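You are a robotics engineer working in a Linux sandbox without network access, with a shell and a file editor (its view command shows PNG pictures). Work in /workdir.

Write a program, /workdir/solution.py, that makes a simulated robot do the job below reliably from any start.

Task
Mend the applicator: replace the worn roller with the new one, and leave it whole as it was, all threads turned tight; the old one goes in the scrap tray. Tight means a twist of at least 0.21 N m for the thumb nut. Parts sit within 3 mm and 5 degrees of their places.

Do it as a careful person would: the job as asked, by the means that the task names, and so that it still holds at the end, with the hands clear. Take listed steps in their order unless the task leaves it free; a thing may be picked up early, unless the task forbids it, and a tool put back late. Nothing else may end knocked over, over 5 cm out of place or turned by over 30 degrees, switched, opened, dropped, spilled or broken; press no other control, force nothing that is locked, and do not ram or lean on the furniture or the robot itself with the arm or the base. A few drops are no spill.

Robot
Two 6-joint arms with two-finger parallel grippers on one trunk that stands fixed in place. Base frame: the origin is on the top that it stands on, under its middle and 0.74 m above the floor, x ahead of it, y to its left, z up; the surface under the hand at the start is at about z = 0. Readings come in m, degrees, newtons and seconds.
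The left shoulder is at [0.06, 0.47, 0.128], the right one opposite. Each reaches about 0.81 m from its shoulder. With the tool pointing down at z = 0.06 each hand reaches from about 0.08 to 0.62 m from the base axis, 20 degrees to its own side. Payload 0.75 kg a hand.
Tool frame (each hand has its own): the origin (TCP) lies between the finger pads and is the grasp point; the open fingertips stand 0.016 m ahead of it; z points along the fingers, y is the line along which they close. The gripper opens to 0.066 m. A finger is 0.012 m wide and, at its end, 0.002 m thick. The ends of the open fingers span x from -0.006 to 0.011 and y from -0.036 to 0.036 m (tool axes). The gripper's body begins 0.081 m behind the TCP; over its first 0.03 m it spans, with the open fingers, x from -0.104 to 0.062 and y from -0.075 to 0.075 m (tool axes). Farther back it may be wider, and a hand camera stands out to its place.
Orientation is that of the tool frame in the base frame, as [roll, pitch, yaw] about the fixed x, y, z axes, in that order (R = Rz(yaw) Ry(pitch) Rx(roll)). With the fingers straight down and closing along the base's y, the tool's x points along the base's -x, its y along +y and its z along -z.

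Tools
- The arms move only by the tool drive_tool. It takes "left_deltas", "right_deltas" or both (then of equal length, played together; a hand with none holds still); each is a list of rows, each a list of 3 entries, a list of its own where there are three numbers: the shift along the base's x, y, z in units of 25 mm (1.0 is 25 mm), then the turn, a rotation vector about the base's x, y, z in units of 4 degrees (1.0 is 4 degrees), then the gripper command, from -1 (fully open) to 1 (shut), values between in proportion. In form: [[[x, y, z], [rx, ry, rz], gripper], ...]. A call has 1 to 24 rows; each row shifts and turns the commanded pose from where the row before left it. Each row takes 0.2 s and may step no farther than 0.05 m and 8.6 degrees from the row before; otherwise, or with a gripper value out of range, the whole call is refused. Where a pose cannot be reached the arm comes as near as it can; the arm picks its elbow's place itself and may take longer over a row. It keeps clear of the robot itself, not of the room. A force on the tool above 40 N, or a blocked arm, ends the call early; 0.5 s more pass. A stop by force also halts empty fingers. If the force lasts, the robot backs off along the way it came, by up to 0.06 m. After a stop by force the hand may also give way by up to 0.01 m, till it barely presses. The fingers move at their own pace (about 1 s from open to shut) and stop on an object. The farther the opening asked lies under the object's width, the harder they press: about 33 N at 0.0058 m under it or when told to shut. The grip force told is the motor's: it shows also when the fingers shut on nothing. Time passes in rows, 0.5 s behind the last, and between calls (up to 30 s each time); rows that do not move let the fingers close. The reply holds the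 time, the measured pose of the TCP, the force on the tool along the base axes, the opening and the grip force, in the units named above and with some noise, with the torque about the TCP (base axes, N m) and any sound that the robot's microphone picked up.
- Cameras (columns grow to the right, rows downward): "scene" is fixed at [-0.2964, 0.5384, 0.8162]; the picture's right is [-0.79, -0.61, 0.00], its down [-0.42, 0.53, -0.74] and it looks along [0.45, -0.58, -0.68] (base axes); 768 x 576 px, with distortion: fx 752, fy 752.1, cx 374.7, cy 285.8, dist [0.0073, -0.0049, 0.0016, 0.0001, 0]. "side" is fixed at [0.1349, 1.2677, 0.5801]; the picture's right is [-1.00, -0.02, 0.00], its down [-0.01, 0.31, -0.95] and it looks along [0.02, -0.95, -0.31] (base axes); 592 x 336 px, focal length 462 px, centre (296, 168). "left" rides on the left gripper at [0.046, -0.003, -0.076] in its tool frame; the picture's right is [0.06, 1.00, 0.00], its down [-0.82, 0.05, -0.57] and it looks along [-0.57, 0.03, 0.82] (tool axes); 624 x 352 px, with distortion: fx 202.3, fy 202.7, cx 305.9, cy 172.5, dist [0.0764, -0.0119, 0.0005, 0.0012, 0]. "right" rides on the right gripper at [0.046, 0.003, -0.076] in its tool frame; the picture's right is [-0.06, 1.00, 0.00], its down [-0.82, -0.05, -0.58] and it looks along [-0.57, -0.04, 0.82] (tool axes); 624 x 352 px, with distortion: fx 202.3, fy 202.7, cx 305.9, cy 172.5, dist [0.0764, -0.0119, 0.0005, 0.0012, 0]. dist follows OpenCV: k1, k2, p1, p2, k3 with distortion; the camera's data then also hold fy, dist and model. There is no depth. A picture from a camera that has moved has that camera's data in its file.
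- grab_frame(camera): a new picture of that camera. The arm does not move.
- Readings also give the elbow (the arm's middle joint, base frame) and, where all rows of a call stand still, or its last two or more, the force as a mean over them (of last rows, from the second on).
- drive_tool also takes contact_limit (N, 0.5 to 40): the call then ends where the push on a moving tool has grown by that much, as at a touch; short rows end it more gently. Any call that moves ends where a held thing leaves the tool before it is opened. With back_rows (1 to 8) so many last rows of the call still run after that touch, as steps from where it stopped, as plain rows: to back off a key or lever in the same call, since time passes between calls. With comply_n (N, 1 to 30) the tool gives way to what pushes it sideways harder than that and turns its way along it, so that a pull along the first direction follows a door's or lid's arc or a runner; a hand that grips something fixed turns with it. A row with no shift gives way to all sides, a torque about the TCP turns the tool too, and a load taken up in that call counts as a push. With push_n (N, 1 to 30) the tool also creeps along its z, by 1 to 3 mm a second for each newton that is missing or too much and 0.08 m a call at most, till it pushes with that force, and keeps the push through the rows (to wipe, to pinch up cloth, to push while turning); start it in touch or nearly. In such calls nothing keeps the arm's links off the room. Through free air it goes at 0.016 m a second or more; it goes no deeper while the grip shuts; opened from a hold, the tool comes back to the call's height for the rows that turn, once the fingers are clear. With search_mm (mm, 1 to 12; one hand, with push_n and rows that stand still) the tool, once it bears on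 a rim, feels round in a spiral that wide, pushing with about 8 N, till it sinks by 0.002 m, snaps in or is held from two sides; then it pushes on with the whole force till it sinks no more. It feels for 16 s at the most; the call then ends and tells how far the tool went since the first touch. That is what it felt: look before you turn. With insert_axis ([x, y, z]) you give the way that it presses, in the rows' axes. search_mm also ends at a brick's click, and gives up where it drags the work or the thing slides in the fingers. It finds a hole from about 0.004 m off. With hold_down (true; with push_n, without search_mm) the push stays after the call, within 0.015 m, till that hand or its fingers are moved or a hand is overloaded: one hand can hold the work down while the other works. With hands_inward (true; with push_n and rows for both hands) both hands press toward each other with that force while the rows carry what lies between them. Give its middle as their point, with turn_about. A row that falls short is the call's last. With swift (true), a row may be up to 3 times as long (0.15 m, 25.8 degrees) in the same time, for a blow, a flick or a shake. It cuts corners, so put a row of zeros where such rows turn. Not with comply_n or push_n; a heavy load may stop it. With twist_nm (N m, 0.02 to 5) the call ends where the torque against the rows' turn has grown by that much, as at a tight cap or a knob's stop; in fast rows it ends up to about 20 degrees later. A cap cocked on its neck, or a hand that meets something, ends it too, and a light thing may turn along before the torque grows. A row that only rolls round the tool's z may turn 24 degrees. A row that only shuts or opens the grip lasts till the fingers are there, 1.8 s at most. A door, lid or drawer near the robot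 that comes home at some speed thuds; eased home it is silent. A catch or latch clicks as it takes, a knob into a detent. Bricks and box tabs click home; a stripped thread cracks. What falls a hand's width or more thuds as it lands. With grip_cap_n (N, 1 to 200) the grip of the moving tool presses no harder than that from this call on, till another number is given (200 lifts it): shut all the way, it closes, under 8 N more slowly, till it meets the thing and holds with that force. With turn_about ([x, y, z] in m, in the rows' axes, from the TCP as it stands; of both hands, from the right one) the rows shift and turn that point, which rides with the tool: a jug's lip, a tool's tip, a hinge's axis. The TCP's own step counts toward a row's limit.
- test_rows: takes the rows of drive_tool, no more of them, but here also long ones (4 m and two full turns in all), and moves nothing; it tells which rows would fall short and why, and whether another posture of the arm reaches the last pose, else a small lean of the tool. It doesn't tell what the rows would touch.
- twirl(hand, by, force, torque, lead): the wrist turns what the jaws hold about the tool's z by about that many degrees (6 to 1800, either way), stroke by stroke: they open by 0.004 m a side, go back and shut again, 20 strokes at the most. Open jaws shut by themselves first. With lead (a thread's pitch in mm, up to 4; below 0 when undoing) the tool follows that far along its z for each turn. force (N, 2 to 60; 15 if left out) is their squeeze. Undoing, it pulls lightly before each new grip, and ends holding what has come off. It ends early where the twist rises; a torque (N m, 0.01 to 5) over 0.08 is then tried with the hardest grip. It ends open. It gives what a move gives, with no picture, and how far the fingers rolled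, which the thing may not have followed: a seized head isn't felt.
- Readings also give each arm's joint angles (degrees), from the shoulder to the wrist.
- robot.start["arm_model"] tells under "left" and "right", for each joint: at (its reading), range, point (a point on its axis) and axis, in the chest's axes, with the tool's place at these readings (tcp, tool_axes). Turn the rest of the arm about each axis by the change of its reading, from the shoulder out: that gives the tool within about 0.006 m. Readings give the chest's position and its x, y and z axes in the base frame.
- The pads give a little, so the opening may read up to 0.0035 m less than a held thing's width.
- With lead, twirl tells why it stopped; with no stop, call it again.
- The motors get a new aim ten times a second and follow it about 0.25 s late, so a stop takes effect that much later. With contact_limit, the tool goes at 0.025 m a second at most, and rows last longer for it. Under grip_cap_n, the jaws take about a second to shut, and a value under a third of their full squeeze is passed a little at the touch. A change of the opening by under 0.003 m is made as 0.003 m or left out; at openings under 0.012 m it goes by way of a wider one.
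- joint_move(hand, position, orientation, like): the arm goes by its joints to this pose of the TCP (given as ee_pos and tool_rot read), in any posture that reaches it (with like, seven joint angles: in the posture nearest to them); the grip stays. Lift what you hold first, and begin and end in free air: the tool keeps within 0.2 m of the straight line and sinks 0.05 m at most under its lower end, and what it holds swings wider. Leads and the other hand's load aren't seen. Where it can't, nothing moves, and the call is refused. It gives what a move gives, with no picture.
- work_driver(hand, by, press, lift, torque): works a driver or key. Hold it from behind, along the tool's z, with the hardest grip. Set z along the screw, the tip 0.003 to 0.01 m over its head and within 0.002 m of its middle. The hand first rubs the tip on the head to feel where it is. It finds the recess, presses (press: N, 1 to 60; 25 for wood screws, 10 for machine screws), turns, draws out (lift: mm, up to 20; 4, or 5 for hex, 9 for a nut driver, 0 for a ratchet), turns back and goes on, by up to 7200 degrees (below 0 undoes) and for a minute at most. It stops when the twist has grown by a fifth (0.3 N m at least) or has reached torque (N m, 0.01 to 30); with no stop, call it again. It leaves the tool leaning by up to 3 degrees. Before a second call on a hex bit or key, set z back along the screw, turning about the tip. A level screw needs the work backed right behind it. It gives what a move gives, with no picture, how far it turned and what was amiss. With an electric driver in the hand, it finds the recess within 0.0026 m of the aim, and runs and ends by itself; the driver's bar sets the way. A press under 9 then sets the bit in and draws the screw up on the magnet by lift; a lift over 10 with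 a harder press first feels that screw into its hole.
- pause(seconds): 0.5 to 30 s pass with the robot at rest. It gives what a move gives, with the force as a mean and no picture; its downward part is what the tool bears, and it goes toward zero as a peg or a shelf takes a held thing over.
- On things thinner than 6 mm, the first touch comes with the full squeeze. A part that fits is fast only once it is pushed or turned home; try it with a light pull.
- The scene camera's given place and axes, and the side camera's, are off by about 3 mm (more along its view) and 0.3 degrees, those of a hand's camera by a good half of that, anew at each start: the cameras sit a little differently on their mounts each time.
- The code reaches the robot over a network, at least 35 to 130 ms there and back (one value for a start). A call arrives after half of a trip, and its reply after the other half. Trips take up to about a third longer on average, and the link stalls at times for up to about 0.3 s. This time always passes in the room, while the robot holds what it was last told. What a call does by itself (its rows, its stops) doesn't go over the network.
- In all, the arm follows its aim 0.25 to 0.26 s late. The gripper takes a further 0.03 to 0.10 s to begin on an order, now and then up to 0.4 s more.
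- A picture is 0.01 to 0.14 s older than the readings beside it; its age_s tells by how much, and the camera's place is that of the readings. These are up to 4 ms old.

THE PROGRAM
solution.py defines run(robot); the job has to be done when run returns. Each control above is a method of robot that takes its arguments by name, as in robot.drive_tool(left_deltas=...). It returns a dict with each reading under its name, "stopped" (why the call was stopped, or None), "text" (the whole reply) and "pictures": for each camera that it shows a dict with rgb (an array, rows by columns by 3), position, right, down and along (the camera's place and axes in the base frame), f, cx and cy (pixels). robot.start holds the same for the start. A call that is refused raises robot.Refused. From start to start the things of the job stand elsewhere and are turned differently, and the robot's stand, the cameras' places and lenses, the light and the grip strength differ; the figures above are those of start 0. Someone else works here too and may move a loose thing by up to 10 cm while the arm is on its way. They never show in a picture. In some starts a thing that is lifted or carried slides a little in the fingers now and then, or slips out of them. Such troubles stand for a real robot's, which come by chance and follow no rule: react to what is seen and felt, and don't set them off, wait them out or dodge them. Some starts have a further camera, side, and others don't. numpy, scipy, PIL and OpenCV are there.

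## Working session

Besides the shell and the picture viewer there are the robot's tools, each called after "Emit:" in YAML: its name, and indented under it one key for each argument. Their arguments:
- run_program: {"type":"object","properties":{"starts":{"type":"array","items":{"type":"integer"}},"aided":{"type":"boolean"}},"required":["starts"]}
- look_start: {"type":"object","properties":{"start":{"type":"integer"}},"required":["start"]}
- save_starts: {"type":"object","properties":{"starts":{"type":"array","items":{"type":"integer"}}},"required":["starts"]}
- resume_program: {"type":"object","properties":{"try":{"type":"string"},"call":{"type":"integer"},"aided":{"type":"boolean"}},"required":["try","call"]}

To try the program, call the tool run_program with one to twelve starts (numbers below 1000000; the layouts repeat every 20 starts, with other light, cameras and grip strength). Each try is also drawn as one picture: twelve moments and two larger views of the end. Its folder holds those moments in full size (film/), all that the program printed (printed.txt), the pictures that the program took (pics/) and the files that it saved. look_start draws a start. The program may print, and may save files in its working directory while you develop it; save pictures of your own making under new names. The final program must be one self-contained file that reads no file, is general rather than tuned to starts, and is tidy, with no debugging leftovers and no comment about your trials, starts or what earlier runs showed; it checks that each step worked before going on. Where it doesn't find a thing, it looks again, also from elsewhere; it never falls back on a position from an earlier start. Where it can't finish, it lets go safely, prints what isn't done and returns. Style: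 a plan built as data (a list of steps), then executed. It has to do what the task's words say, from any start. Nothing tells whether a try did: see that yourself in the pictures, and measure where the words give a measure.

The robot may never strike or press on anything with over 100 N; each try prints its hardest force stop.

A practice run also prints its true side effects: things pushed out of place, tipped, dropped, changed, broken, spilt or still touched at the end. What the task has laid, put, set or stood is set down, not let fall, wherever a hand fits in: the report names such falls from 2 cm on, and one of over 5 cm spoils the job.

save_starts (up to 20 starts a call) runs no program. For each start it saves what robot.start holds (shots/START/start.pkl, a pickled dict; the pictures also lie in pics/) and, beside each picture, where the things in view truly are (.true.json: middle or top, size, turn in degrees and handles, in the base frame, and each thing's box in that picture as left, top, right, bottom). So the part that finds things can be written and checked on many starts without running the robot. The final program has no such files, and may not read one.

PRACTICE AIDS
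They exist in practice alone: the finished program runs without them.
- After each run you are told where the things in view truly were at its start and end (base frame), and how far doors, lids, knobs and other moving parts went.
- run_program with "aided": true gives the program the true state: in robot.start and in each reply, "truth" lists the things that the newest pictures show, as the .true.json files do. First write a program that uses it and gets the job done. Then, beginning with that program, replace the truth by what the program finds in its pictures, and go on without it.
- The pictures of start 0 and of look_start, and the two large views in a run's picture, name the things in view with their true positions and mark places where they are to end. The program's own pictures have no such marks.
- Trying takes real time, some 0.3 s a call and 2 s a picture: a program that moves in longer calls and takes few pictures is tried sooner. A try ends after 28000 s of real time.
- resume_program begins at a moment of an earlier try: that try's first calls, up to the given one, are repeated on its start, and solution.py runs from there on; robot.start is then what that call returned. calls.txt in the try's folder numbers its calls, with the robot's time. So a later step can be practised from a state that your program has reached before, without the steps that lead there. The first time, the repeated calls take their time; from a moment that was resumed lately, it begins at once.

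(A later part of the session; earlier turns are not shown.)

```bash
cd /workdir; cat src/f_moves.py src/g_job.py
```

```text
# ---------------------------------------------------------------- looking, fetching and setting down

SAFE_LEVEL = 0.13       # fingertips and loads travel above this height
SPINS = np.array([upright((0, 0, 0), yaw) for yaw in range(0, 360, 15)])
TRUNK_BERTH = 0.18      # how far from the trunk the tool goes round it
LOOKOUTS = [(0.14, 0.22, 90), (0.14, 0.42, 90), (0.17, 0.3, 0), (0.17, 0.3, 180), (0.06, 0.22, 170), (0.2, 0.2, -60)]
# ahead of the shoulder, inward from it, and the yaw of the right hand there


class Mover:
    """Both hands at the bench: they find parts and take them from place to place."""

    def __init__(self, robot):
        self.robot = robot
        self.hands = [Hand(robot, side) for side in ("right", "left")]
        self.bench = Bench([hand.chain.shoulder for hand in self.hands])

    def holder(self, part):
        return next((hand for hand in self.hands if hand.load is part), None)

    # -- travelling

    def route(self, hand, start, end):
        """Poses from start to end that keep the last joint in its range, and the tool off the trunk."""
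        joints = hand.angles_for(hand.eased(end)) - hand.angles_for(hand.eased(start))
        spin = joints[0] - joints[5]
        spin += wrap(yaw_of(end) - yaw_of(start) - spin)
        rest = gap(end, spun(start, spin))
        shares = np.linspace(0, 1, 2 + int(max(apart(start, end) / 0.06, abs(spin) / 33)))
        way = [shifted(spun(start, share * spin), share * rest) for share in shares]
        points = gripper_points(hand.opening)
        if hand.load:
            points = np.vstack([points, carry(hand.held, 1.1 * hand.load.kind.footprint())])
        room = [self.bench.robot_bodies[0].distance(carry(tool, points)).min() for tool in way]
        if min(room) < min(0.02, room[0], room[-1]) - 0.002:
            outward = [np.maximum(TRUNK_BERTH / np.hypot(*tool[:2, 3]) - 1, 0) * tool[:3, 3] * (1, 1, 0) for tool in way]
            way = [start] + [pose(shift) @ tool for shift, tool in zip(outward, way)] + [end]
        return [hand.eased(tool) for tool in way]

    def travel(self, hand, goal):
        """Go to a pose over the top of everything, with the other hand out of the way."""
        if goal is not hand.home:
            for other in self.hands:
                if other is not hand:
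                    self.go_home(other)
        step, way = gap(goal, hand.tool), []
        if np.hypot(*step[:2]) > 0.02 or np.linalg.norm(step[3:]) > 15:
            level = SAFE_LEVEL + (hand.load.kind.hold if hand.load else FINGER_REACH)
            way = self.route(hand, *(raised(tool, max(0.0, level - tool[2, 3])) for tool in (hand.tool, goal)))
        hand.follow(way + [hand.eased(goal)])

    def go_home(self, hand):
        if apart(hand.tool, hand.home) > 0.03:
            self.travel(hand, hand.home)

    # -- looking

    def look(self, hand):
        """Take a picture, and learn from it where the hand truly is and how its load lies."""
        view = hand.view()
        if self.bench.frame:
            landmarks = self.bench.landmarks()
            hand.sight(view, landmarks, self.bench.bodies(*landmarks))
        if hand.load and not hand.see_load(view, self.bench.bodies(hand.load)):
            raise Trouble(f"the {hand.load.name} doesn't show in the fingers")
        self.bench.map_table(view)
        return view

    def overview(self):
        for hand in self.hands:
            self.go_home(hand)
        picture = self.robot.grab_frame(camera="scene")["pictures"]["scene"]
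        view = View(picture, stated_pose(picture))
        self.bench.map_table(view)
        return view

    def tour(self):
        """Pictures of the bench: from over a hand at work, from the scene camera, then from one lookout after another."""
        for hand in self.hands:
            if apart(hand.tool, hand.home) > 0.03:
                hand.follow([hand.eased(raised(hand.tool, max(0.0, 0.17 - hand.tool[2, 3])))])
                yield self.look(hand)
        yield self.overview()
        for hand in self.hands:
            inward = -np.sign(hand.chain.shoulder[1])
            for ahead, aside, yaw in LOOKOUTS:
                self.travel(hand, fingers_down((*(hand.chain.shoulder + (ahead, aside * inward)), 0.21), yaw * inward))
                yield self.look(hand)

    def locate(self, part):
        if part.state == LOST and not any(self.bench.hunt(view, part) for view in self.tour()):
            raise Trouble(f"the {part.name} is nowhere to be seen")

    def verify(self, view, part):
        """Check that a part is still where it was, and correct its pose."""
        if not self.bench.confirm(view, part):
            part.state = LOST
            self.bench.hunt(view, part)
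            raise Trouble(f"the {part.name} is not where it was")

    # -- choosing grips and places

    def tool_for(self, hand, part, place, held):
        """The roomiest pose of the tool that has the part at a place, or None if there is none."""
        level = upright((0, 0, 0), np.degrees(np.arctan2(place[2, 1], place[2, 0])))
        tools = (place @ level @ SPINS if part.kind.round else place[None]) @ inverse(held)
        tools = [tool for tool in tools[tools[:, 2, 2] < -0.6] if hand.chain.span(tool) < hand.chain.length]
        if not tools:
            return None
        outline = gripper_points(part.kind.opening)
        points = np.array([carry(tool, outline) for tool in tools])
        above_table = points[:, outline[:, 2] < FINGER_REACH, 2].min(1) > 0.004     # the very tips may touch it
        room = clearance(self.bench.bodies(part), points).min(1) * above_table
        over_unknown = (sample(self.bench.elbow_room, cell_of(points)) < CELL).mean(1)
        wrist = np.abs([wrap(yaw_of(tool) - hand.chain.bearing(tool)) for tool in tools])
        askew = np.abs([tool[2, 1] for tool in tools])
        for n in np.argsort(0.3 * over_unknown + 5e-5 * wrist + 0.03 * askew - np.minimum(room, 0.02)):
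            if room[n] > 0.002 and hand.can_work_at(tools[n]):
                return tools[n]
        return None

    def grip_for(self, part, origin, place, stopovers):
        """The hand, hold and tool pose with which a part can get from its origin to the place, or None."""
        for held, guise, hand in product(part.kind.holds(plain=not stopovers), part.guises(origin), self.hands):
            tool = self.tool_for(hand, part, guise, held)
            if tool is not None:
                onward = (self.stopover(hand, part, held, place, stopovers - 1) if stopovers
                          else self.tool_for(hand, part, place, held))
                if onward is not None:
                    return hand, held, tool
        return None

    def stopover(self, hand, part, held, place, further):
        """Where the hand can set a part down for it to go on to the place with further stopovers, or None."""
        near = (part.pose + (hand.home if place is None or part.kind in (NUT, PLATE) else place)) / 2
        for spot in self.bench.free_places(part, near[:3, 3]):
            for rest in self.bench.stances(part, spot) if further and part.kind.round else [spot]:
                if (self.tool_for(hand, part, rest, held) is not None
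                        and (place is None or self.grip_for(part, rest, place, further))):
                    return rest
        return None

    def make_room(self, part):
        """Study a part that no hand can get at, and its neighbours; take the nearest loose one away."""
        hand = min(self.hands, key=lambda hand: np.linalg.norm(hand.chain.shoulder - part.middle()[:2]))
        outward = unit(part.middle()[:2])
        spot = outward * max(np.linalg.norm(part.middle()[:2]) + 0.03, TRUNK_BERTH)
        hand.opening = FULL_OPENING
        self.travel(hand, fingers_down((*spot, 0.16), np.degrees(np.arctan2(*-outward[::-1]))))
        view = self.look(hand)
        near = [other for other in self.bench.parts.values()
                if other.state == LOOSE and other.kind is not TRAY and part.distance(other.middle()) < 0.07]
        for other in near:
            self.verify(view, other)
        for other in sorted(near, key=lambda other: part.distance(other.middle())):
            if other is not part and self.grip_for(other, other.pose, other.seat, 1):
                return self.park(self.pick_up(other, other.seat), other.seat)

    # -- picking up and setting down

    def pick_up(self, part, place):
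        """Take a part, if possible so that it can go straight to the place."""
        grip = next(filter(None, (self.grip_for(part, part.pose, place, count) for count in range(3))), None)
        if grip is None:
            self.make_room(part)
            raise Trouble(f"no hand could get at the {part.name}")
        hand, held, tool = grip
        part.pose, grasp = tool @ held, inverse(held)
        hover = part.kind.size[2] - part.kind.hold + FINGER_REACH + 0.025
        hand.opening = part.kind.opening
        self.travel(hand, raised(part.pose @ grasp, hover))
        self.verify(self.look(hand), part)
        hand.follow([raised(part.pose @ grasp, hover - 0.012)])
        if not hand.creep(part.pose @ grasp, stride=0.012):
            hand.back_out(f"met something on its way to the {part.name}")
        self.verify(self.look(hand), part)
        hand.align(part.pose @ grasp, 0.0018, lever=0.06)
        if hand.miss(part.pose @ grasp)[2] < 0:
            hand.creep(part.pose @ grasp)
        hand.set_opening(SHUT)
        if not hand.grips(part):
            raise Trouble(f"the fingers missed the {part.name}")
        lift = 0.008 + entry_height(part) * part.is_on_pin()
        hand.take(part)
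        if not hand.creep(raised(hand.tool, lift), stride=0.01, limit=25.0):
            raise Trouble(f"the {part.name} is stuck")
        return hand

    def hover_over(self, hand, place, height):
        """Carry the load to a height over a place and look; the view, and the load's pose when it is there."""
        tool = self.tool_for(hand, hand.load, place, hand.held)
        if tool is None:
            raise Trouble(f"there is no room to put the {hand.load.name} down")
        place = tool @ hand.held
        self.travel(hand, raised(tool, height))
        return self.look(hand), place

    def set_down(self, hand, place):
        """Lower the load till it is felt to rest at the place below it, and let go."""
        part, tool = hand.load, place @ inverse(hand.held)
        hand.follow([raised(tool, 0.055), raised(tool, 0.025)], pace=0.02)
        if hand.creep(raised(tool, 0.005), stride=0.01):
            hand.creep(raised(tool, -0.02), stride=0.003, limit=6.0)
        if part.pose[2, 3] - place[2, 3] > 0.012:
            raise Trouble(f"the {part.name} came to rest too high")
        self.release(hand, LOOSE, pose((*part.pose[:2, 3], place[2, 3]), place[:3, :3]))

    def release(self, hand, state, place):
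        part = hand.load
        hand.let_go(state)
        part.pose = place
        hand.follow([hand.eased(raised(hand.tool, part.kind.size[2] - part.kind.hold + FINGER_REACH + 0.025))], pace=0.02)
        self.verify(self.look(hand), part)

    def park(self, hand, place=None):
        """Set the load down on the table, within reach of a hand that can take it on to the place."""
        part, tour = hand.load, self.tour()
        for _ in range(6):
            spots = (self.stopover(hand, part, hand.held, place, further) for further in range(2))
            spot = next((spot for spot in spots if spot is not None), None)
            if spot is None:
                next(tour)
                continue
            view, spot = self.hover_over(hand, spot, 0.075)
            if self.bench.is_bare(view, part.kind, spot):
                return self.set_down(hand, spot)
        raise Trouble(f"there is no free place for the {part.name}")

    def bring(self, part, place):
        """Get a part into a hand that can fit it at the place, by way of the table if need be."""
        for _ in range(5):
            hand = self.holder(part) or self.pick_up(part, place)
            if hand.holds_squarely() and self.tool_for(hand, part, place, hand.held) is not None:
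                return hand
            self.park(hand, place)
        raise Trouble(f"the {part.name} can't be brought to its place")

    def recover(self):
        """After trouble: let go of what is stuck or wrongly gripped, and lift the hands clear."""
        for hand in self.hands:
            if not hand.load and hand.opening == SHUT:
                hand.set_opening(min(hand.width + 0.016, FULL_OPENING))
            if hand.tool[2, 3] < 0.16 and not hand.creep(hand.eased(raised(hand.tool, 0.03)), stride=0.012, limit=25.0):
                if hand.load and hand.load.is_on_pin():
                    hand.let_go(SEATED if hand.load.kind is NUT else LOST)

# ---------------------------------------------------------------- the job

WRIST_END = 165.0       # the last joint turns from here to the opposite angle in one stroke
STROKE_OPENING = 0.045
SEATED_TWIST, TIGHT_TWIST = 0.12, 0.42      # N m; the latter leaves a margin for the wrist's friction
AIM_OFFSETS = [(0, 0), (0, 0), (1, 0), (-1, 0), (0, 1), (0, -1)]    # mm, for one attempt after another
TRIES = 8


class Job(Mover):
    """The steps of the repair.  Each can be begun again after trouble."""

    def survey(self):
        for hand in self.hands:
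            hand.swing(hand.home)
        if not any(self.bench.frame or self.bench.find_applicator(view) for view in self.tour()):
            raise Trouble("the applicator is nowhere to be seen")
        for view in [self.overview()] + [self.look(hand) for hand in self.hands]:
            for part in self.bench.parts.values():
                if part.state == LOST:
                    self.bench.hunt(view, part)

    def lay_aside(self, part):
        if part.state == SEATED and part.kind is NUT:
            self.unscrew(part)
        if not part.stands_on_table():
            self.park(self.holder(part) or self.pick_up(part, part.seat), part.seat)

    def inspect_rollers(self, worn):
        hand = self.fitter(worn)
        self.travel(hand, fingers_down(worn.seat[:3, 3] + 0.13 * UP, yaw_of(worn.seat) + 90))
        view = self.look(hand)
        self.bench.tell_rollers_apart(view)
        self.verify(view, worn)

    def scrap(self, part, tray):
        if part.state == LOOSE and not part.fell and lies_in(part, tray):
            return
        place = upright(tray.pose[:3, 3] + TRAY_FLOOR * UP)
        hand = self.bring(part, place)
        view, place = self.hover_over(hand, place, 0.075)
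        self.verify(view, tray)
        place[:3, 3] = tray.pose[:3, 3] + TRAY_FLOOR * UP
        hand.settle(raised(place @ inverse(hand.held), 0.075))
        self.set_down(hand, place)
        if not lies_in(part, tray):
            raise Trouble(f"the {part.name} is not in the tray")

    # -- fitting parts onto pins and studs

    def fitter(self, part):
        return min(self.hands, key=lambda hand: np.linalg.norm(hand.chain.shoulder - part.seat[:2, 3]))

    def line_up(self, hand, place, offset):
        """Bring the load just over its pin or stud, by eye; the tool's pose with the load at the place."""
        part = hand.load
        place = pose(np.r_[offset, 0] * 1e-3) @ place
        height, lever = entry_height(part) + 0.003, 0.0 if part.kind.round else STUD_Y
        for tried in range(5):
            goal = raised(place @ inverse(hand.held), height)
            miss = hand.miss(goal)
            if np.hypot(*miss[3:5]) > 1.5 or np.hypot(*miss[:2]) > 0.003:
                hand.creep(raised(hand.tool, max(miss[2] + 0.005, 0.0)))
                hand.follow([raised(goal, 0.015)])
            elif tried and max(np.hypot(*miss[:2]), abs(np.radians(miss[5])) * lever) < 0.0007:
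                break
            if abs(hand.miss(goal)[2]) > 0.0025:
                hand.creep(goal)
            else:
                hand.align(goal, 0.0005, lever)
            self.look(hand)
        return place @ inverse(hand.held)

    def slide_on(self, part):
        """Slide a roller or the plate down its pins to its seat."""
        if part.state != SEATED:
            hand = self.bring(part, part.seat)
            place = self.hover_over(hand, part.seat, entry_height(part) + 0.02)[1]
            for offset in AIM_OFFSETS:
                hand.creep(raised(self.line_up(hand, place, offset), -0.001), stride=0.005 if part.kind is PLATE else 0.008)
                if part.pose[2, 3] - place[2, 3] < 0.0025:
                    self.release(hand, SEATED, place)
                    break
            else:
                raise Trouble(f"the {part.name} does not go on")
        if not part.is_on_seat():
            part.state = LOOSE
            raise Trouble(f"the {part.name} is not on its seat")

    # -- the thumb nuts

    def over_nut(self, hand, nut, wrist):
        """The tool's pose on a nut that is on its stud, with the last joint at an angle."""
        return hand.wound(fingers_down((*nut.seat[:2, 3], nut.pose[2, 3] + NUT.hold), yaw_of(hand.tool)), wrist)

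    def reach_nut(self, hand, nut, wrist):
        hand.opening = NUT.opening
        self.travel(hand, raised(self.over_nut(hand, nut, wrist), 0.035))
        self.look(hand)
        hand.follow([raised(self.over_nut(hand, nut, wrist), 0.022)])
        self.verify(self.look(hand), nut)
        if not hand.creep(self.over_nut(hand, nut, wrist)):
            raise Trouble(f"the fingers met something on their way to the {nut.name}")
        self.look(hand)

    def grip_nut(self, hand, nut, wrist):
        """Wind the open hand back to an angle of the last joint, and shut it on the nut."""
        if abs(hand.angles[5] - wrist) > 10:
            hand.set_opening(STROKE_OPENING)
            lean = hand.miss(self.over_nut(hand, nut, hand.angles[5])) * (0, 0, 0, 1, 1, 0)
            if np.linalg.norm(lean) > 1.5:
                hand.drive([0.8 * lean])
            hand.roll(hand.angles[5] - wrist, rise=hand.miss(self.over_nut(hand, nut, hand.angles[5]))[2])
        hand.align(self.over_nut(hand, nut, hand.angles[5]), 0.0015)
        hand.set_opening(SHUT)
        if not hand.grips(nut):
            raise Trouble(f"the fingers missed the {nut.name}")

    def turn_nut(self, hand, nut, angle, **options):
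        """Turn the gripped nut, anticlockwise from above, and follow its thread."""
        before, lead = hand.angles[5], THREAD_PITCH / 360
        height = hand.miss(self.over_nut(hand, nut, before))[2]
        hand.roll(angle, rise=lead * angle + np.clip(height, -0.0015, 0.0015), **options)
        lift = np.clip(nut.pose[2, 3] + lead * (before - hand.angles[5]), NUT_SEAT, STUD_TOP) - nut.pose[2, 3]
        nut.pose = raised(nut.pose, lift)

    def comes_off(self, hand):
        """Pull lightly at the gripped nut; if its thread holds, give way again."""
        height, force, pulled = hand.tool[2, 3], hand.force[2], 0.0
        for step in (0.006, 0.004, 0.004, 0.004):
            hand.drive([np.r_[0, 0, step, 0, 0, 0], STILL])
            pulled += step
            if hand.tool[2, 3] - height > 0.005:
                return True
            if force - hand.force[2] > 18:
                break
        hand.drive([np.r_[0, 0, -pulled, 0, 0, 0]])
        return False

    def unscrew(self, nut):
        hand = self.fitter(nut)
        self.reach_nut(hand, nut, WRIST_END)
        for _ in range(14):
            self.grip_nut(hand, nut, WRIST_END)
            self.turn_nut(hand, nut, 2 * WRIST_END)
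            held = inverse(hand.tool) @ pose(np.r_[hand.tool[:2, 3], nut.pose[2, 3]], nut.pose[:3, :3])
            if STUD_TOP - nut.pose[2, 3] < 0.003 and self.comes_off(hand):
                nut.pose = hand.tool @ held
                hand.take(nut)
                return
        raise Trouble(f"the {nut.name} does not come off")

    def start_nut(self, nut):
        """Set a nut on its stud and turn it till its thread holds."""
        hand = self.bring(nut, nut.seat)
        tool = hand.wound(self.tool_for(hand, nut, nut.seat, hand.held), -WRIST_END)
        place = tool @ hand.held
        self.travel(hand, raised(tool, entry_height(nut) + 0.02))
        self.look(hand)
        for offset in AIM_OFFSETS:
            if not hand.holds_squarely():
                break
            hand.creep(raised(self.line_up(hand, place, offset), entry_height(nut)))
            hand.drive([STILL] * 6, push_n=4)
            hand.roll(-2 * WRIST_END, push_n=4)
            if not self.comes_off(hand):
                hand.load, nut.state = None, SEATED
                nut.pose = raised(nut.seat, entry_height(nut) - THREAD_PITCH)
                return
            hand.roll(hand.angles[5] + WRIST_END, rise=0.004)
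        raise Trouble(f"the thread of the {nut.name} does not take")

    def nip_up(self, hand, nut):
        """Turn a nut that meets resistance in small steps; True once it is tight."""
        start, twists = hand.tool, [0.0]
        while hand.angles[5] < WRIST_END and apart(hand.tool, start) < 0.002 and len(twists) < 26:
            hand.roll(-3.0)
            twists.append(hand.twist)
            if min(twists[-2:]) > TIGHT_TWIST - 0.04 and twists[-1] > TIGHT_TWIST:
                return True
        return False

    def screw_on(self, nut):
        if nut.state != SEATED:
            self.start_nut(nut)
        hand = self.fitter(nut)
        if apart(hand.tool, self.over_nut(hand, nut, 0.0)) > 0.008:
            self.reach_nut(hand, nut, -WRIST_END)
        for _ in range(14):
            self.grip_nut(hand, nut, -WRIST_END)
            near_seat = nut.pose[2, 3] - NUT_SEAT < 0.003
            self.turn_nut(hand, nut, -2 * WRIST_END, pace=15.0 if near_seat else 23.9, twist_nm=SEATED_TWIST)
            if hand.stopped and self.nip_up(hand, nut):
                break
        else:
            raise Trouble(f"the {nut.name} does not get tight")
        hand.roll(4.0)
        hand.set_opening(NUT.opening)
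        hand.follow([raised(hand.tool, 0.03)], pace=0.015)
        self.verify(self.look(hand), nut)
        if apart(nut.pose, nut.seat) > 0.002:
            raise Trouble(f"the {nut.name} is stiff before it reaches the plate")

    def finish(self, worn, tray):
        view = self.overview()
        for part in (tray, worn):
            if not self.bench.confirm(view, part):
                part.state = LOST
                self.locate(part)
        self.scrap(worn, tray)
        for hand in self.hands:
            self.go_home(hand)

    # -- running the plan

    def attempt(self, step):
        parts = [self.bench.parts[name] for name in step.parts]
        for hand in self.hands:
            hand.dead_ends = []
        for tried in range(TRIES):
            try:
                if tried:
                    self.recover()
                for part in parts:
                    self.locate(part)
                step.action(self, *parts)
                return True
            except (Trouble, self.robot.Refused) as trouble:
                print(f"Trouble in the step to {step.what}: {trouble}")
        return False

    def withdraw(self):
        """Put down what the hands hold, on a free place or else on what lies below, and take them away."""
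        for hand in sorted(self.hands, key=lambda hand: hand.load is None):
            with suppress(Trouble, self.robot.Refused):
                self.recover()
                if hand.load:
                    self.park(hand)
            with suppress(Trouble, self.robot.Refused):
                if hand.load:
                    hand.creep(raised(hand.tool, -hand.load.pose[2, 3]), stride=0.005)
                    hand.let_go(LOST)
                self.go_home(hand)


def lies_in(part, tray):
    return bool((np.abs(carry(inverse(tray.pose), part.middle())) < (0.045, 0.05, 0.04)).all())


@dataclass
class Step:
    what: str
    action: callable
    parts: tuple = ()


PLAN = [
    Step("find the applicator", Job.survey),
    Step("unscrew the first thumb nut and lay it aside", Job.lay_aside, ("first nut",)),
    Step("unscrew the second thumb nut and lay it aside", Job.lay_aside, ("second nut",)),
    Step("lift the side plate off and lay it aside", Job.lay_aside, ("side plate",)),
    Step("make sure which roller is the worn one", Job.inspect_rollers, ("worn roller",)),
    Step("put the worn roller in the scrap tray", Job.scrap, ("worn roller", "scrap tray")),
    Step("slide the new roller onto the free pin", Job.slide_on, ("new roller",)),
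    Step("put the side plate back", Job.slide_on, ("side plate",)),
    Step("screw the first thumb nut on tight", Job.screw_on, ("first nut",)),
    Step("screw the second thumb nut on tight", Job.screw_on, ("second nut",)),
    Step("take the hands clear and check the result", Job.finish, ("worn roller", "scrap tray")),
]


def run(robot):
    job = Job(robot)
    for number, step in enumerate(PLAN):
        if not job.attempt(step):
            job.withdraw()
            print("Not done: " + "; ".join(left.what for left in PLAN[number:]) + ".")
            return
    print("The applicator is mended, and the worn roller is in the scrap tray.")
```

```bash
cd /workdir; cat dev.py drop.py fake.py ed.py build.py lg.sh; ls
```

```text
"""dev only: runs lib's plan with logging, truth comparison and checkpoints."""
import pickle, sys, time, traceback, numpy as np
import lib, harness
from lib import *
np.set_printoptions(suppress=True,linewidth=220,precision=1)
R=None; JOB=None; VERB=1
def mm(x):
    x=np.asarray(x,float); return (x*1e3).round(1) if len(x)<6 else (x/MM_DEGREES).round(2)
OUT=[None]; CLOCK=[0]; LOUD=[True]; TROUBLES=[]
def say(*a,loud=False):
    CLOCK[0]=R.last.get('clock',CLOCK[0]); line=f"[{R.n} {CLOCK[0]:.0f}] "+' '.join(str(x) for x in a)
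    if OUT[0] is None: OUT[0]=open('log.txt','w')
    print(line,file=OUT[0],flush=True)
    if loud and LOUD[0]: print(line[:130],flush=True)
    if 'T:' in line: TROUBLES.append(line)
lib.print=lambda *a:say(*[str(x).replace('Trouble in the step to','T:') for x in a],loud=True)
def bname(b): return getattr(b,'name',None) or ('frame' if b.solids is FRAME else 'trunk' if b.solids is TRUNK else 'base')
def case(kind,view,part,others,**k):
    with open('cases.pkl','ab') as f: pickle.dump(dict(n=R.n,pic=R.picn,kind=kind,name=part.name,state=part.state,pose=None if part.pose is None else part.pose.copy(),camera=view.camera.copy(),unsteady=view.unsteady,
        hidden=cv2.imencode('.png',(view.clear<1).astype(np.uint8))[1],others=[(bname(b),b.pose.copy()) for b in others],**k),f)
NAMES={'first nut':'thumb nut','second nut':'thumb nut','new roller':'roller','sound roller':'roller'}
SHIFT=[np.zeros(3)]
def truth(part):
    t=R.truth
    if not t: return ''
    t=t['things'] if isinstance(t,dict) else t
    c=[x for x in t if 'centre' in x and x['name']==NAMES.get(part.name,part.name)]
    if not c or part.pose is None: return ''
    mid=carry(part.pose,(0,0,part.kind.size[2]/2))-SHIFT[0]
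    x=min(c,key=lambda x:np.linalg.norm(mid-x['centre']))
    return f"| true {mm(x['centre']).round().astype(int)} d {mm(mid-x['centre'])} tilt {tilt_of(part.pose):.1f}/{x['tilt']}"+(f" yaw {yaw_of(part.pose):.2f}/{x['yaw']}" if not part.kind.round else f" yaw {x['yaw']}")
def wrap_(cls,name,after=None,before=None):
    f=getattr(cls,name)
    if hasattr(f,'orig'): return
    def g(self,*a,**k):
        b=before(self,*a,**k) if before else None
        r=f(self,*a,**k)
        if after: after(self,r,b,*a,**k)
        return r
    g.orig=f; setattr(cls,name,g)
LAST={}
def hs(h): return f"{h.side[0]} tool {mm(h.tool[:3,3])} yaw {yaw_of(h.tool):.0f} lean {180-tilt_of(h.tool):.1f} q6 {h.angles[5]:.0f} lag {mm(gap(h.command,h.reading)[:3])} w {h.width} F {h.force} T {h.twist}"
def patch():
    wrap_(View,'fit',lambda s,r,b,*a,**k:LAST.update(fit=r))
    wrap_(View,'agreement',lambda s,r,b,*a,**k:LAST.update(ag=r))
    fs=lambda:f"{LAST['fit'].edges} {LAST['fit'].share:.2f}"
    wrap_(Hand,'sight',lambda s,r,b,*a:say('  sight',s.side[0],r,fs(),'jump',mm(gap(s.tool,b))),lambda s,*a:s.tool)
    wrap_(Hand,'see_load',lambda s,r,b,*a:say('  load',r,fs(),f"ag {LAST['ag']:.2f}",'foot',mm(s.held[:3,3]),'axis',(s.held[:2,2]*57.3).round(1),'d',mm(gap(s.held,b)),truth(s.load)),lambda s,v,o:case('load',v,s.load,o,tool=s.tool) or s.held)
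    wrap_(Bench,'confirm',lambda s,r,b,v,p:say('  confirm',p.name,r,fs(),f"ag {LAST['ag']:.2f}",'at',mm(p.pose[:3,3]),'d',mm(gap(p.pose,b)),truth(p)),lambda s,v,p:case('confirm',v,p,s.bodies(p),truth=R.truth) or p.pose)
    wrap_(Bench,'hunt',lambda s,r,b,v,p:say('  hunt',p.name,r,*((p.state,mm(p.pose[:3,3])) if r else ()),truth(p)),lambda s,v,p:case('hunt',v,p,s.bodies(p),seat=p.seat,truth=R.truth))
    wrap_(Bench,'is_bare',lambda s,r,b,v,k,p:say('  bare',r,mm(p[:3,3]),round(yaw_of(p))))
    def found(s,r,b,v):
        if r and R.truth:
            t=R.truth['things'] if isinstance(R.truth,dict) else R.truth
            x=[x for x in t if x['name']=='side plate']
            if x: SHIFT[0]=np.r_[s.frame.pose[:2,3]-x[0]['centre'][:2],0]
        say('  applicator',r,*((mm(s.frame.pose[:3,3]),round(yaw_of(s.frame.pose),2),'shift',mm(SHIFT[0])) if r else ()))
    wrap_(Bench,'find_applicator',found)
    wrap_(Hand,'creep',lambda s,r,b,g,**k:say('  creep',r,R.n-b,'miss',mm(s.miss(g)),hs(s)),lambda s,*a,**k:R.n)
    wrap_(Hand,'align',lambda s,r,b,g,*a,**k:R.n>b and VERB>0 and say('  align',R.n-b,'miss',mm(s.miss(g))),lambda s,*a,**k:R.n)
    wrap_(Hand,'take',lambda s,r,b,p:say('  take',p.name,'foot',mm(s.held[:3,3]),'axis',(s.held[:2,2]*57.3).round(1),hs(s)))
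    wrap_(Mover,'travel',lambda s,r,b,h,g:say(' travel','miss',mm(gap(g,h.tool)),hs(h)))
    wrap_(Job,'turn_nut',lambda s,r,b,h,n,*a,**k:say('  turn',f"nut z {n.pose[2,3]*1e3:.1f}",hs(h),'STOP' if h.stopped else ''))
    wrap_(Job,'comes_off',lambda s,r,b,h:say('  pull',r,R.n-b,hs(h)),lambda s,h:R.n)
    def nip(s,r,b,h,n):
        say('  nip',r,[R.log[i].get(h.side+'_wrist_torque')[2] for i in range(b,R.n+1)],hs(h))
    wrap_(Job,'nip_up',nip,lambda s,*a:R.n)
    wrap_(Mover,'make_room',None,lambda s,p:say(' make_room',p.name))
    wrap_(Mover,'recover',None,lambda s:say(' recover'))
    def drove(s,r,b,steps,**k):
        if VERB>1: say('    drive',len(steps),mm(np.sum(steps,0)),k or '',hs(s))
    wrap_(Hand,'drive',drove)
class Proxy(harness.Proxy):
    def save(s,e):
        s.__dict__.setdefault('log',{})[s.n]={k:v for k,v in e[2].items() if k!='pictures'} if isinstance(e[2],dict) else {}
        if isinstance(e[2],dict):
            x=[l for l in e[2]['text'].split('\n') if 'sound' in l.lower() or 'heard' in l.lower()]
            if s.n and (x or (e[2].get('stopped') and 'torque grew' not in e[2]['stopped'])): say("!!",e[2].get('stopped'),x,loud=True)
            if e[2].get('pictures'): s.__dict__['picn']=s.n
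        if s.f:
            pickle.dump((s.n,)+e,s.f); s.f.flush()
def checkpoint(job,i):
    job.robot=None
    for h in job.hands: h.robot=None
    pickle.dump((job,i,R.n,SHIFT[0]),open(f'ck{i}.pkl','wb'))
    job.robot=R
    for h in job.hands: h.robot=R
def restore(path):
    job,i,n,SHIFT[0]=pickle.load(open(path,'rb')); R.n=n; job.robot=R
    for h in job.hands: h.robot=R
    kinds={'first nut':NUT,'second nut':NUT,'side plate':PLATE,'worn roller':WORN_ROLLER,'sound roller':ROLLER,'new roller':ROLLER,'scrap tray':TRAY}
    for p in job.bench.parts.values(): p.kind=kinds[p.name]; p.solids=p.kind.solids
    if job.bench.frame: job.bench.frame.solids=FRAME
    return job,i
def run(robot,ck=None,last=99,verb=1,save=True,hook=None):
    global R,JOB,VERB
    VERB=verb; R=Proxy(robot); patch(); t0=time.process_time()
    job,first=restore(ck) if ck else (Job(R),0); JOB=job
    try:
        for i,step in list(enumerate(PLAN))[first:last+1]:
            if save: checkpoint(job,i)
            say(f'=== {i} {step.what} (cpu {time.process_time()-t0:.0f})')
            if hook: hook(job,i)
            if not job.attempt(step):
                say('GAVE UP',loud=True); job.withdraw(); return False
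        if save: checkpoint(job,i+1)
        say(f'DONE cpu {time.process_time()-t0:.0f}',loud=True); return True
    except Exception:
        say(traceback.format_exc()); traceback.print_exc(limit=-2,file=sys.stdout); return False
def log(run):
    return {e[0]:e[1:] for e in harness.load(run)}
"""dev only: induced drops."""
import dev, lib, os, numpy as np, time, traceback
from lib import *
from dev import say
class Dropper:
    """wraps the real robot; opens the fingers in mid-carry when armed"""
    def __init__(s,r,seed): s.r=r; s.Refused=r.Refused; s.start=r.start; s.armed=0; s.rng=np.random.default_rng(seed)
    def __getattr__(s,k): return getattr(s.r,k)
    def drive_tool(s,**k):
        key=[x for x in k if 'deltas' in x][0]; rows=k[key]; side=key.split('_')[0]
        h=[h for h in dev.JOB.hands if h.side==side][0]
        if s.armed and h.load and len(k)==1 and len(rows)>=4 and sum(np.hypot(*r[0][:2]) for r in rows)>2:
            s.armed-=1
            if s.armed==0:
                n=int(s.rng.integers(1,len(rows)-1)); g=1-2*min(.066,h.load.kind.size[0]+.012)/.066
                rows=[list(r) for r in rows[:n+2]]
                for r in rows[n:]: r[2]=g
                s.r.drive_tool(**{key:rows}); r=s.r.drive_tool(**{key:[[[0,0,0],[0,0,0],1]]})
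                r=dict(s.r.joint_move(hand=side,position=r[side+'_ee_pos'],orientation=r[side+'_tool_rot'],like=r[side+'_joint angles'])); r['stopped']='DROP '+h.load.name
                return r
        return s.r.drive_tool(**k)
def errand(job,part):
    hand=job.bring(part,part.seat); job.hover_over(hand,part.seat,entry_height(part)+.02); job.park(hand,part.seat)
def tell(job):
    job.overview(); t=dev.R.truth; t=t['things'] if isinstance(t,dict) else t
    return [(x['name'][:6],dev.mm(x['centre']).round().astype(int).tolist(),x['tilt']) for x in t if x['name'] in('side plate','thumb nut','roller','worn roller') and (x['tilt']>3)]
def run(robot,count=10,budget=1100,names=('first nut','second nut','side plate','side plate','new roller','new roller','worn roller')):
    seed=int(os.getcwd().split('start')[-1].split('_')[0]); D=Dropper(robot,seed)
    if not dev.run(D,last=4,save=False): return
    job=dev.JOB; P=job.bench.parts; dead=set()
    job.attempt(Step('pre',Job.lay_aside,('worn roller',)))
    dev.LOUD[0]=False
    for i in range(count):
        alive=[n for n in names if n not in dead]
        if not alive or dev.CLOCK[0]>budget: break
        name=str(D.rng.choice(alive)); D.armed=int(D.rng.integers(1,3)); n0=dev.R.n; t0=dev.CLOCK[0]; c0=time.process_time()
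        say('=== drop',name); dev.TROUBLES.clear()
        try:
            ok=job.attempt(Step('x',errand,(name,)))
            if not ok: dead.add(name); D.armed=0; job.withdraw()
        except Exception:
            say(traceback.format_exc()); traceback.print_exc(limit=-2,file=__import__('sys').stdout); return
        print(f"{'ok' if ok else 'FAIL'} {name} {n0}-{dev.R.n} t{dev.CLOCK[0]-t0:.0f} cpu{time.process_time()-c0:.0f} tr{len(dev.TROUBLES)}",flush=True)
"""dev only: crude stand-in robot (no physics) for logic tests."""
import pickle, json, glob, sys, os, numpy as np, cv2
from lib import *
import lib
T_=TINT_MEAN.astype(float); tot=3.15*np.exp(T_[:,0]); S=tot-.15; G=(S+2*T_[:,2]*tot)/3; RB=S-G
COL=np.c_[(RB+T_[:,1]*tot)/2,G,(RB-T_[:,1]*tot)/2]*[170,160,130]
class Refused(Exception): pass
class Fake:
    Refused=Refused
    def __init__(s,n,drop=None):
        s.s0=pickle.load(open(f'/workdir/shots/{n}/start.pkl','rb')); s.t=0; s.drop=drop
        T=[x for f in glob.glob(f'/workdir/shots/{n}/pics/*.true.json') for x in json.load(open(f))['things'] if 'centre' in x]
        get=lambda name:[x for x in T if x['name']==name and (name!='roller' or x['centre'][2]<.04)]
        W=pose((*get('side plate')[0]['centre'][:2],0)); s.frame=Body(FRAME,W)
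        tr=get('scrap tray'); tr=upright((*tr[0]['centre'][:2],0),tr[0]['yaw']+90) if tr else pose((.2,.215,0))
        s.parts=[Part('side plate',PLATE,W@pose((0,0,PLATE_SEAT))),Part('thumb nut',NUT,W@pose((0,-STUD_Y,NUT_SEAT))),Part('thumb nut',NUT,W@pose((0,STUD_Y,NUT_SEAT))),
          Part('worn roller',WORN_ROLLER,W@pose((0,-PIN_Y,ROLLER_SEAT))),Part('roller',ROLLER,W@pose((0,PIN_Y,ROLLER_SEAT))),Part('roller',ROLLER,pose((*get('roller')[0]['centre'][:2],0))),Part('scrap tray',TRAY,tr)]
        for p in s.parts: p.turns=-15. if p.kind is NUT else None
        s.fixed=[Body(TRUNK,pose())]+[Body(ARM_BASE,pose((.06,y,0))) for y in(.47,-.47)]+[Body([block('brown',0,.2,(0,.2),(-.6,.6))],pose((.41,0,0)))]
        s.h={}
        for side in('left','right'):
            h=s.h[side]=type('H',(),{})(); h.chain=Chain(s.s0,side); h.w=.066; h.load=None; h.T=0; h.F=0
            h.read=h.cmd=pose(s.s0[side+'_ee_pos'],Rotation.from_euler('xyz',s.s0[side+'_tool_rot'],degrees=True).as_matrix())
            h.mount=inverse(h.read)@stated_pose(s.s0['pictures'][side]); h.off=np.random.default_rng(n).normal(size=6)*[1,.5,.5,1.5,1.5,1.5]
        s.start=dict(s.s0,**s.reply(('left','right')))
    def true(s,h): return h.chain.place(h.chain.solve(h.read)+h.off)[0]
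    def render(s,cam):
        pic=dict(s.s0['pictures'][cam]); L=Lens(pic); h=s.h.get(cam)
        C=s.true(h)@h.mount if h else stated_pose(pic)
        px=np.mgrid[0:L.size[0],0:L.size[1]].transpose(2,1,0).reshape(-1,2)
        key='rays'+cam
        if key not in s.__dict__: s.__dict__[key]=L.rays(px)
        rays=s.__dict__[key]@C[:3,:3].T
        d,t,o=cast([s.frame]+s.parts+s.fixed,C[:3,3],rays); sp=C[:3,3]+rays*d[:,None]
        t[(o<0)&((sp[:,0]<-.15)|(d>3))]=TINT_NUMBER['dark']
        im=COL[t].reshape(L.size[1],L.size[0],3).astype(np.float32)
        if h:
            h.width=h.w
            for side in(-1,1): cv2.fillPoly(im,[np.rint(16*L.project(carry(inverse(h.mount),Hand.finger(h,side,np.arange(0,6,.125))))).astype(np.int32)],COL[TINT_NUMBER['dark']].tolist(),shift=4)
        pic['rgb']=np.clip(cv2.GaussianBlur(im,(0,0),.7)+np.random.normal(0,1.5,im.shape),0,255).astype(np.uint8); return pic
    def reply(s,cams=(),stopped=None):
        r=dict(stopped=stopped,text='',clock=round(s.t,1),pictures={c:s.render(c) for c in cams})
        if len(cams)==2: r['pictures']['scene']=s.s0['pictures']['scene']
        r['truth']=[dict(name=p.name,centre=carry(p.pose,(0,0,p.kind.size[2]/2)),yaw=round(yaw_of(p.pose),1),tilt=round(tilt_of(p.pose),1)) for p in s.parts]
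        for k,h in s.h.items():
            q=np.insert(h.chain.solve(h.read)*h.chain.signs,2,0)
            r.update({k+'_ee_pos':h.read[:3,3],k+'_tool_rot':Rotation.from_matrix(h.read[:3,:3]).as_euler('xyz',degrees=True),k+'_joint angles':q,k+'_width':round(h.w,4),k+'_force':[0,0,round(h.F,1)],k+'_wrist_torque':[0,0,round(h.T,2)]})
        return r
    def grab_frame(s,camera): return s.reply((camera,))
    def joint_move(s,hand,position,orientation,like):
        h=s.h[hand]; h.read=h.cmd=pose(position,Rotation.from_euler('xyz',orientation,degrees=True).as_matrix()); s.t+=3; return s.reply()
    def drive_tool(s,left_deltas=None,right_deltas=None,twist_nm=None,push_n=None):
        side='left' if left_deltas else 'right'; h=s.h[side]; rows=left_deltas or right_deltas; s.t+=.6; stopped=None
        assert 0<len(rows)<=24
        for sh,tu,g in rows:
            st=np.r_[np.array(sh)*.025,np.array(tu)*4]; s.t+=.2; roll=abs(unit(st[3:])@h.cmd[:3,2])>.999
            assert np.linalg.norm(st[:3])<=.05 and np.linalg.norm(st[3:])<=(24 if roll else 8.6) and abs(g)<=1,st
            want=(1-g)*.033; T=s.true(h)
            if h.load and want>h.w: h.load=None; s.t+=.5
            if not h.load:
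                h.w=want
                for p in s.parts[:-1]:
                    c=carry(inverse(T)@p.pose,(0,0,p.kind.hold))
                    if want<p.kind.size[0] and np.linalg.norm(c)<.012:
                        h.load=p; h.w=p.kind.size[0]-.002; s.t+=.8
                        if p.turns is None: p.pose=pose(-c[1]*T[:3,1])@p.pose
                        h.held=inverse(T)@p.pose
            q0=h.chain.solve(h.read); h.cmd=h.read=shifted(h.cmd,st); h.F=h.T=0; q=h.chain.solve(h.read); p=h.load
            if abs(q[5]-q0[5])>60 or abs(q[5])>175.5 or q[2]<5: print('!! FAKE joint trouble',q0.round(),q.round())
            if p and p.kind is NUT and p.turns is None and push_n and abs(p.pose[2,3]-STUD_TOP)<.003: p.turns=2180.; p.pose=pose((*s.frame.pose[:2,3]+(0,np.sign(p.pose[1,3]+.15)*STUD_Y),0))
            if p and p.turns is not None:
                p.turns+=q0[5]-q[5]; p.pose=pose((*p.pose[:2,3],NUT_SEAT+max(p.turns,0)/360*THREAD_PITCH)); h.T=max(0,-p.turns*.022)*(q[5]>q0[5])
                dz=s.true(h)[2,3]-(p.pose[2,3]-h.held[2,3]*-1)
                dz=(s.true(h)@h.held)[2,3]-p.pose[2,3]
                if p.turns>2180.5: p.turns=None; h.held=inverse(s.true(h))@p.pose
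                elif dz>.002: h.read=raised(h.read,.002-dz); h.F=-3600*(dz-.002)
                if twist_nm and h.T>twist_nm: stopped='the torque grew'; p.turns=-6; h.T=.13; break
            elif p:
                p.pose=s.true(h)@h.held
                fl=.004*lies_in(p,s.parts[-1])
                if p.pose[2,3]<fl and tilt_of(p.pose)<20: h.F=3600*(fl-p.pose[2,3]); h.read=raised(h.read,fl-p.pose[2,3]); p.pose=s.true(h)@h.held
                if s.drop and s.drop(s,h,p): h.load=None; h.w=0; stopped='the thing left the tool'; break
            pts=carry(s.true(h),gripper_points(h.w))
            for b in [s.frame]+s.parts+s.fixed:
                if b is not p and b.distance(pts).min()<-.003: print('!! FAKE touch',getattr(b,'name','fixed'),side,(s.true(h)[:3,3]*1e3).round(),round(b.distance(pts).min()*1e3))
        if push_n or stopped: h.cmd=h.read
        return s.reply(stopped=stopped)
if __name__=='__main__':
    import dev
    d='/tmp/f'+sys.argv[1]; os.system(f'rm -rf {d}; mkdir {d}'); os.chdir(d)
    for n in sys.argv[1:]: dev.run(Fake(int(n)),save=False)
def sub(path, old, new, n=1):
    path='/workdir/src/'+path+'.py'; s=open(path).read()
    assert s.count(old)==n, (path, old, s.count(old))
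    open(path,'w').write(s.replace(old,new))
def cut(path, start, end, new):
    path='/workdir/src/'+path+'.py'; s=open(path).read()
    assert s.count(start)==1, (start, s.count(start))
    a=s.index(start); b=s.index(end,a+1) if end else len(s)
    open(path,'w').write(s[:a]+new+s[b:])
import glob,sys
def build(out='/workdir/lib.py'):
    open(out,'w').write(''.join(open(f).read() for f in ORDER()).rstrip('\n')+'\n')
def ORDER():
    return ['/workdir/src/'+n+'.py' for n in open('/workdir/src/order.txt').read().split()]
if __name__=='__main__': build(*sys.argv[1:])
#!/bin/bash
# lg.sh run from to : log lines of those calls
awk -v a=$2 -v b=$3 '{n=substr($1,2)+0} n>=a && n<=b' /workdir/runs/$1/log.txt | sed -e 's/  */ /g' -e 's/\[ /[/g' -e 's/ \]/]/g' | cut -c1-${4:-200}
__pycache__
an1.py
an2.py
an3.py
an4.py
build.py
dev.py
dev0.py
drop.py
ed.py
exp1.py
exp2.py
exp3.py
exp4.py
exp5.py
exp6.py
fake.py
fing.py
fing2.py
geo.pkl
geo0.py
geofit.py
harness.py
kin0.py
lg.sh
lib.py
lib_v0.py
lib_v1.py
lib_v2.py
mont.py
mount.pkl
pics
rp.py
runs
sh.py
shots
sol_dev.py
solution.py
src
src_v0
src_v1
src_v2
src_v3
start0
t1.py
t10.py
t11.py
t12.py
t13.py
t14.py
t2.py
t3.py
t4.py
t5.py
t6.py
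t7.py
t8.py
t9.py
tints.py
v5.pkl
view
```

```bash
cd /workdir; cat exp6.py | head -50; grep -h " load False" runs/01[0-3]*/log.txt | wc -l; grep -h " load True" runs/01[0-3]*/log.txt | wc -l; grep -h "bare True" runs/013*/log.txt | awk '{$1="";$2="";print}' | head -48 | tr -s ' ' | paste - - - - | cut -c1-200
```

```text
import dev, lib, numpy as np, traceback, builtins, sys
from lib import *
P=builtins.print
def T(R,*names):
    t=R.truth; t=t['things'] if isinstance(t,dict) else t
    return [(x['name'][:6],(np.array(x['centre'])*1e3).round().astype(int).tolist(),x['yaw'],x['tilt']) for x in t if 'centre' in x and x['name'] in names]
def run(robot):
  try:
    dev.R=R=dev.Proxy(robot); dev.patch(); job,_=dev.restore('/workdir/runs/013_start0/ck4.pkl'); dev.JOB=job
    for p in job.bench.parts.values(): p.fell=False
    for h in job.hands: h.dead_ends=[]; h.out_of_reach=False
    h=job.hands[0]; plate=job.bench.parts['side plate']
    # drag
    for force,way in ((5,1),(10,-1)):
        top=carry(plate.pose,(0,0.03,0.01)); tool=fingers_down(top+FINGER_REACH*UP,yaw_of(plate.pose)+90)
        h.opening=SHUT; job.travel(h,raised(tool,0.03)); h.creep(raised(tool,0.002)); h.drive([STILL]*5,push_n=force)
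        side=plate.pose[:3,0]*way; a=h.tool[:3,3].copy()
        h.drive([np.r_[side*0.004,0,0,0]]*8,push_n=force); P('drag',force,'moved',dev.mm(h.tool[:3,3]-a),'z',dev.mm(h.tool[:3,3]),h.force,h.stopped)
        h.opening=FULL_OPENING; h.follow([raised(h.tool,0.08)]); v=job.look(h); job.bench.hunt(v,plate); P(T(R,'side plate'))
    # off-centre
    for s in (0.04,0.075):
        tool=fingers_down(carry(plate.pose,(0,s,PLATE.hold+0.001)),yaw_of(plate.pose)+90)
        h.opening=0.06; job.travel(h,raised(tool,0.03)); job.look(h); h.creep(tool); h.align(tool,0.002); h.set_opening(SHUT)
        h.follow([raised(tool,0.05)],pace=0.01); h.drive([STILL]*5); h.view(); P('off',s,T(R,'side plate'),h.width,h.force)
        h.follow([raised(tool,0.012)],pace=0.01); h.creep(tool); h.set_opening(0.06); h.follow([raised(h.tool,0.08)]); v=job.look(h); job.bench.hunt(v,plate); P(T(R,'side plate'))
    job.go_home(h)
    def test(goals):
        rows=[]; c=h.command
        for G in goals:
            d=gap(G,c); c=G; rows.append([(d[:3]/.025).tolist(),(d[3:]/4).tolist(),-1])
        return robot.test_rows(**{h.side+'_deltas':rows})['text']
    seen=set()
    for bearing in (20,70):
      for r in (0.12,0.14,0.16,0.18):
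        for lean in (0,20):
            out=''
            for yaw in range(-150,151,50):
                d=np.array([np.cos(np.radians(bearing)),np.sin(np.radians(bearing)),0])
                G=shifted(fingers_down(np.r_[h.chain.shoulder,0.021]+r*d,bearing+yaw),np.r_[0,0,0,np.cross(UP,d)*lean])
                t=test([pose(np.r_[h.chain.shoulder,0.2]+0.22*d,G[:3,:3]),raised(G,0.13),G]); ok='every row' in t
                room=clearance(job.bench.robot_bodies,carry(G,gripper_points(0.053))).min()
                out+=f" {'ok' if ok else 'J' if 'joint' in t else 'B' if 'body' in t else 'X'}{'+' if h.chain.allows(G) and h.chain.allows(raised(G,.13)) else '-'}{room*1e3:.0f}"
                if not ok and t[40:90] not in seen and len(seen)<5: seen.add(t[40:90]); P(t[:200])
            P(bearing,r,lean,out)
  except Exception: traceback.print_exc(file=sys.stdout)
0
341
 bare True [ 272. -372. 0.] 165	 bare True [ -4. -288. 0.] -135	 bare True [ -4. -180. 0.] 45	 bare True [164. 72. 0.] 15
 bare True [272. 60. 0.] 0	 bare True [272. 60. 0.] 0	 bare True [272. 60. 0.] 0	 bare True [ 260. -372. 0.] 120
 bare True [ 68. -156. 0.] -150	 bare True [ 8. -144. 0.] -45	 bare True [152. 48. 0.] -30	 bare True [ 248. -384. 0.] 150
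 bare True [ 308. -360. 0.] 165	 bare True [ -4. -204. 0.] 30	 bare True [188. 84. -0.] 0	 bare True [ 260. -360. -0.] 150
 bare True [ 68. -264. -0.] -60	 bare True [ 8. -204. 0.] -30	 bare True [152. 84. 0.] 15	 bare True [152. 84. 0.] -15
 bare True [ 260. -372. 0.] 90	 bare True [ 296. -432. 0.] 105	 bare True [ -16. -204. 0.] 45	 bare True [ 68. -96. 0.] -30
 bare True [ 236. -384. 0.] 165	 bare True [ 80. -108. 0.] -180	 bare True [ 260. -456. 0.] -30	 bare True [260. 72. 0.] 45
 bare True [ 224. -372. 0.] 150	 bare True [ 32. -204. 0.] -180	 bare True [ -40. -228. -0.] 0	 bare True [152. 96. 0.] 0
 bare True [ 260. -372. -0.] 150	 bare True [ 296. -432. 0.] 105	 bare True [ 260. -480. 0.] 45	 bare True [ 68. -84. -0.] -105
 bare True [ 236. -384. 0.] 165	 bare True [ 80. -276. 0.] -165	 bare True [ 8. -252. 0.] -30	 bare True [152. 72. 0.] -15
 bare True [ 80. -72. 0.] 15	 bare True [ 248. -384. 0.] 105	 bare True [ 80. -168. 0.] -150	 bare True [ 8. -156. 0.] -45
 bare True [164. 72. 0.] 15	 bare True [ 236. -384. 0.] 165	 bare True [ 308. -372. 0.] 135	 bare True [176. 84. 0.] 90
```

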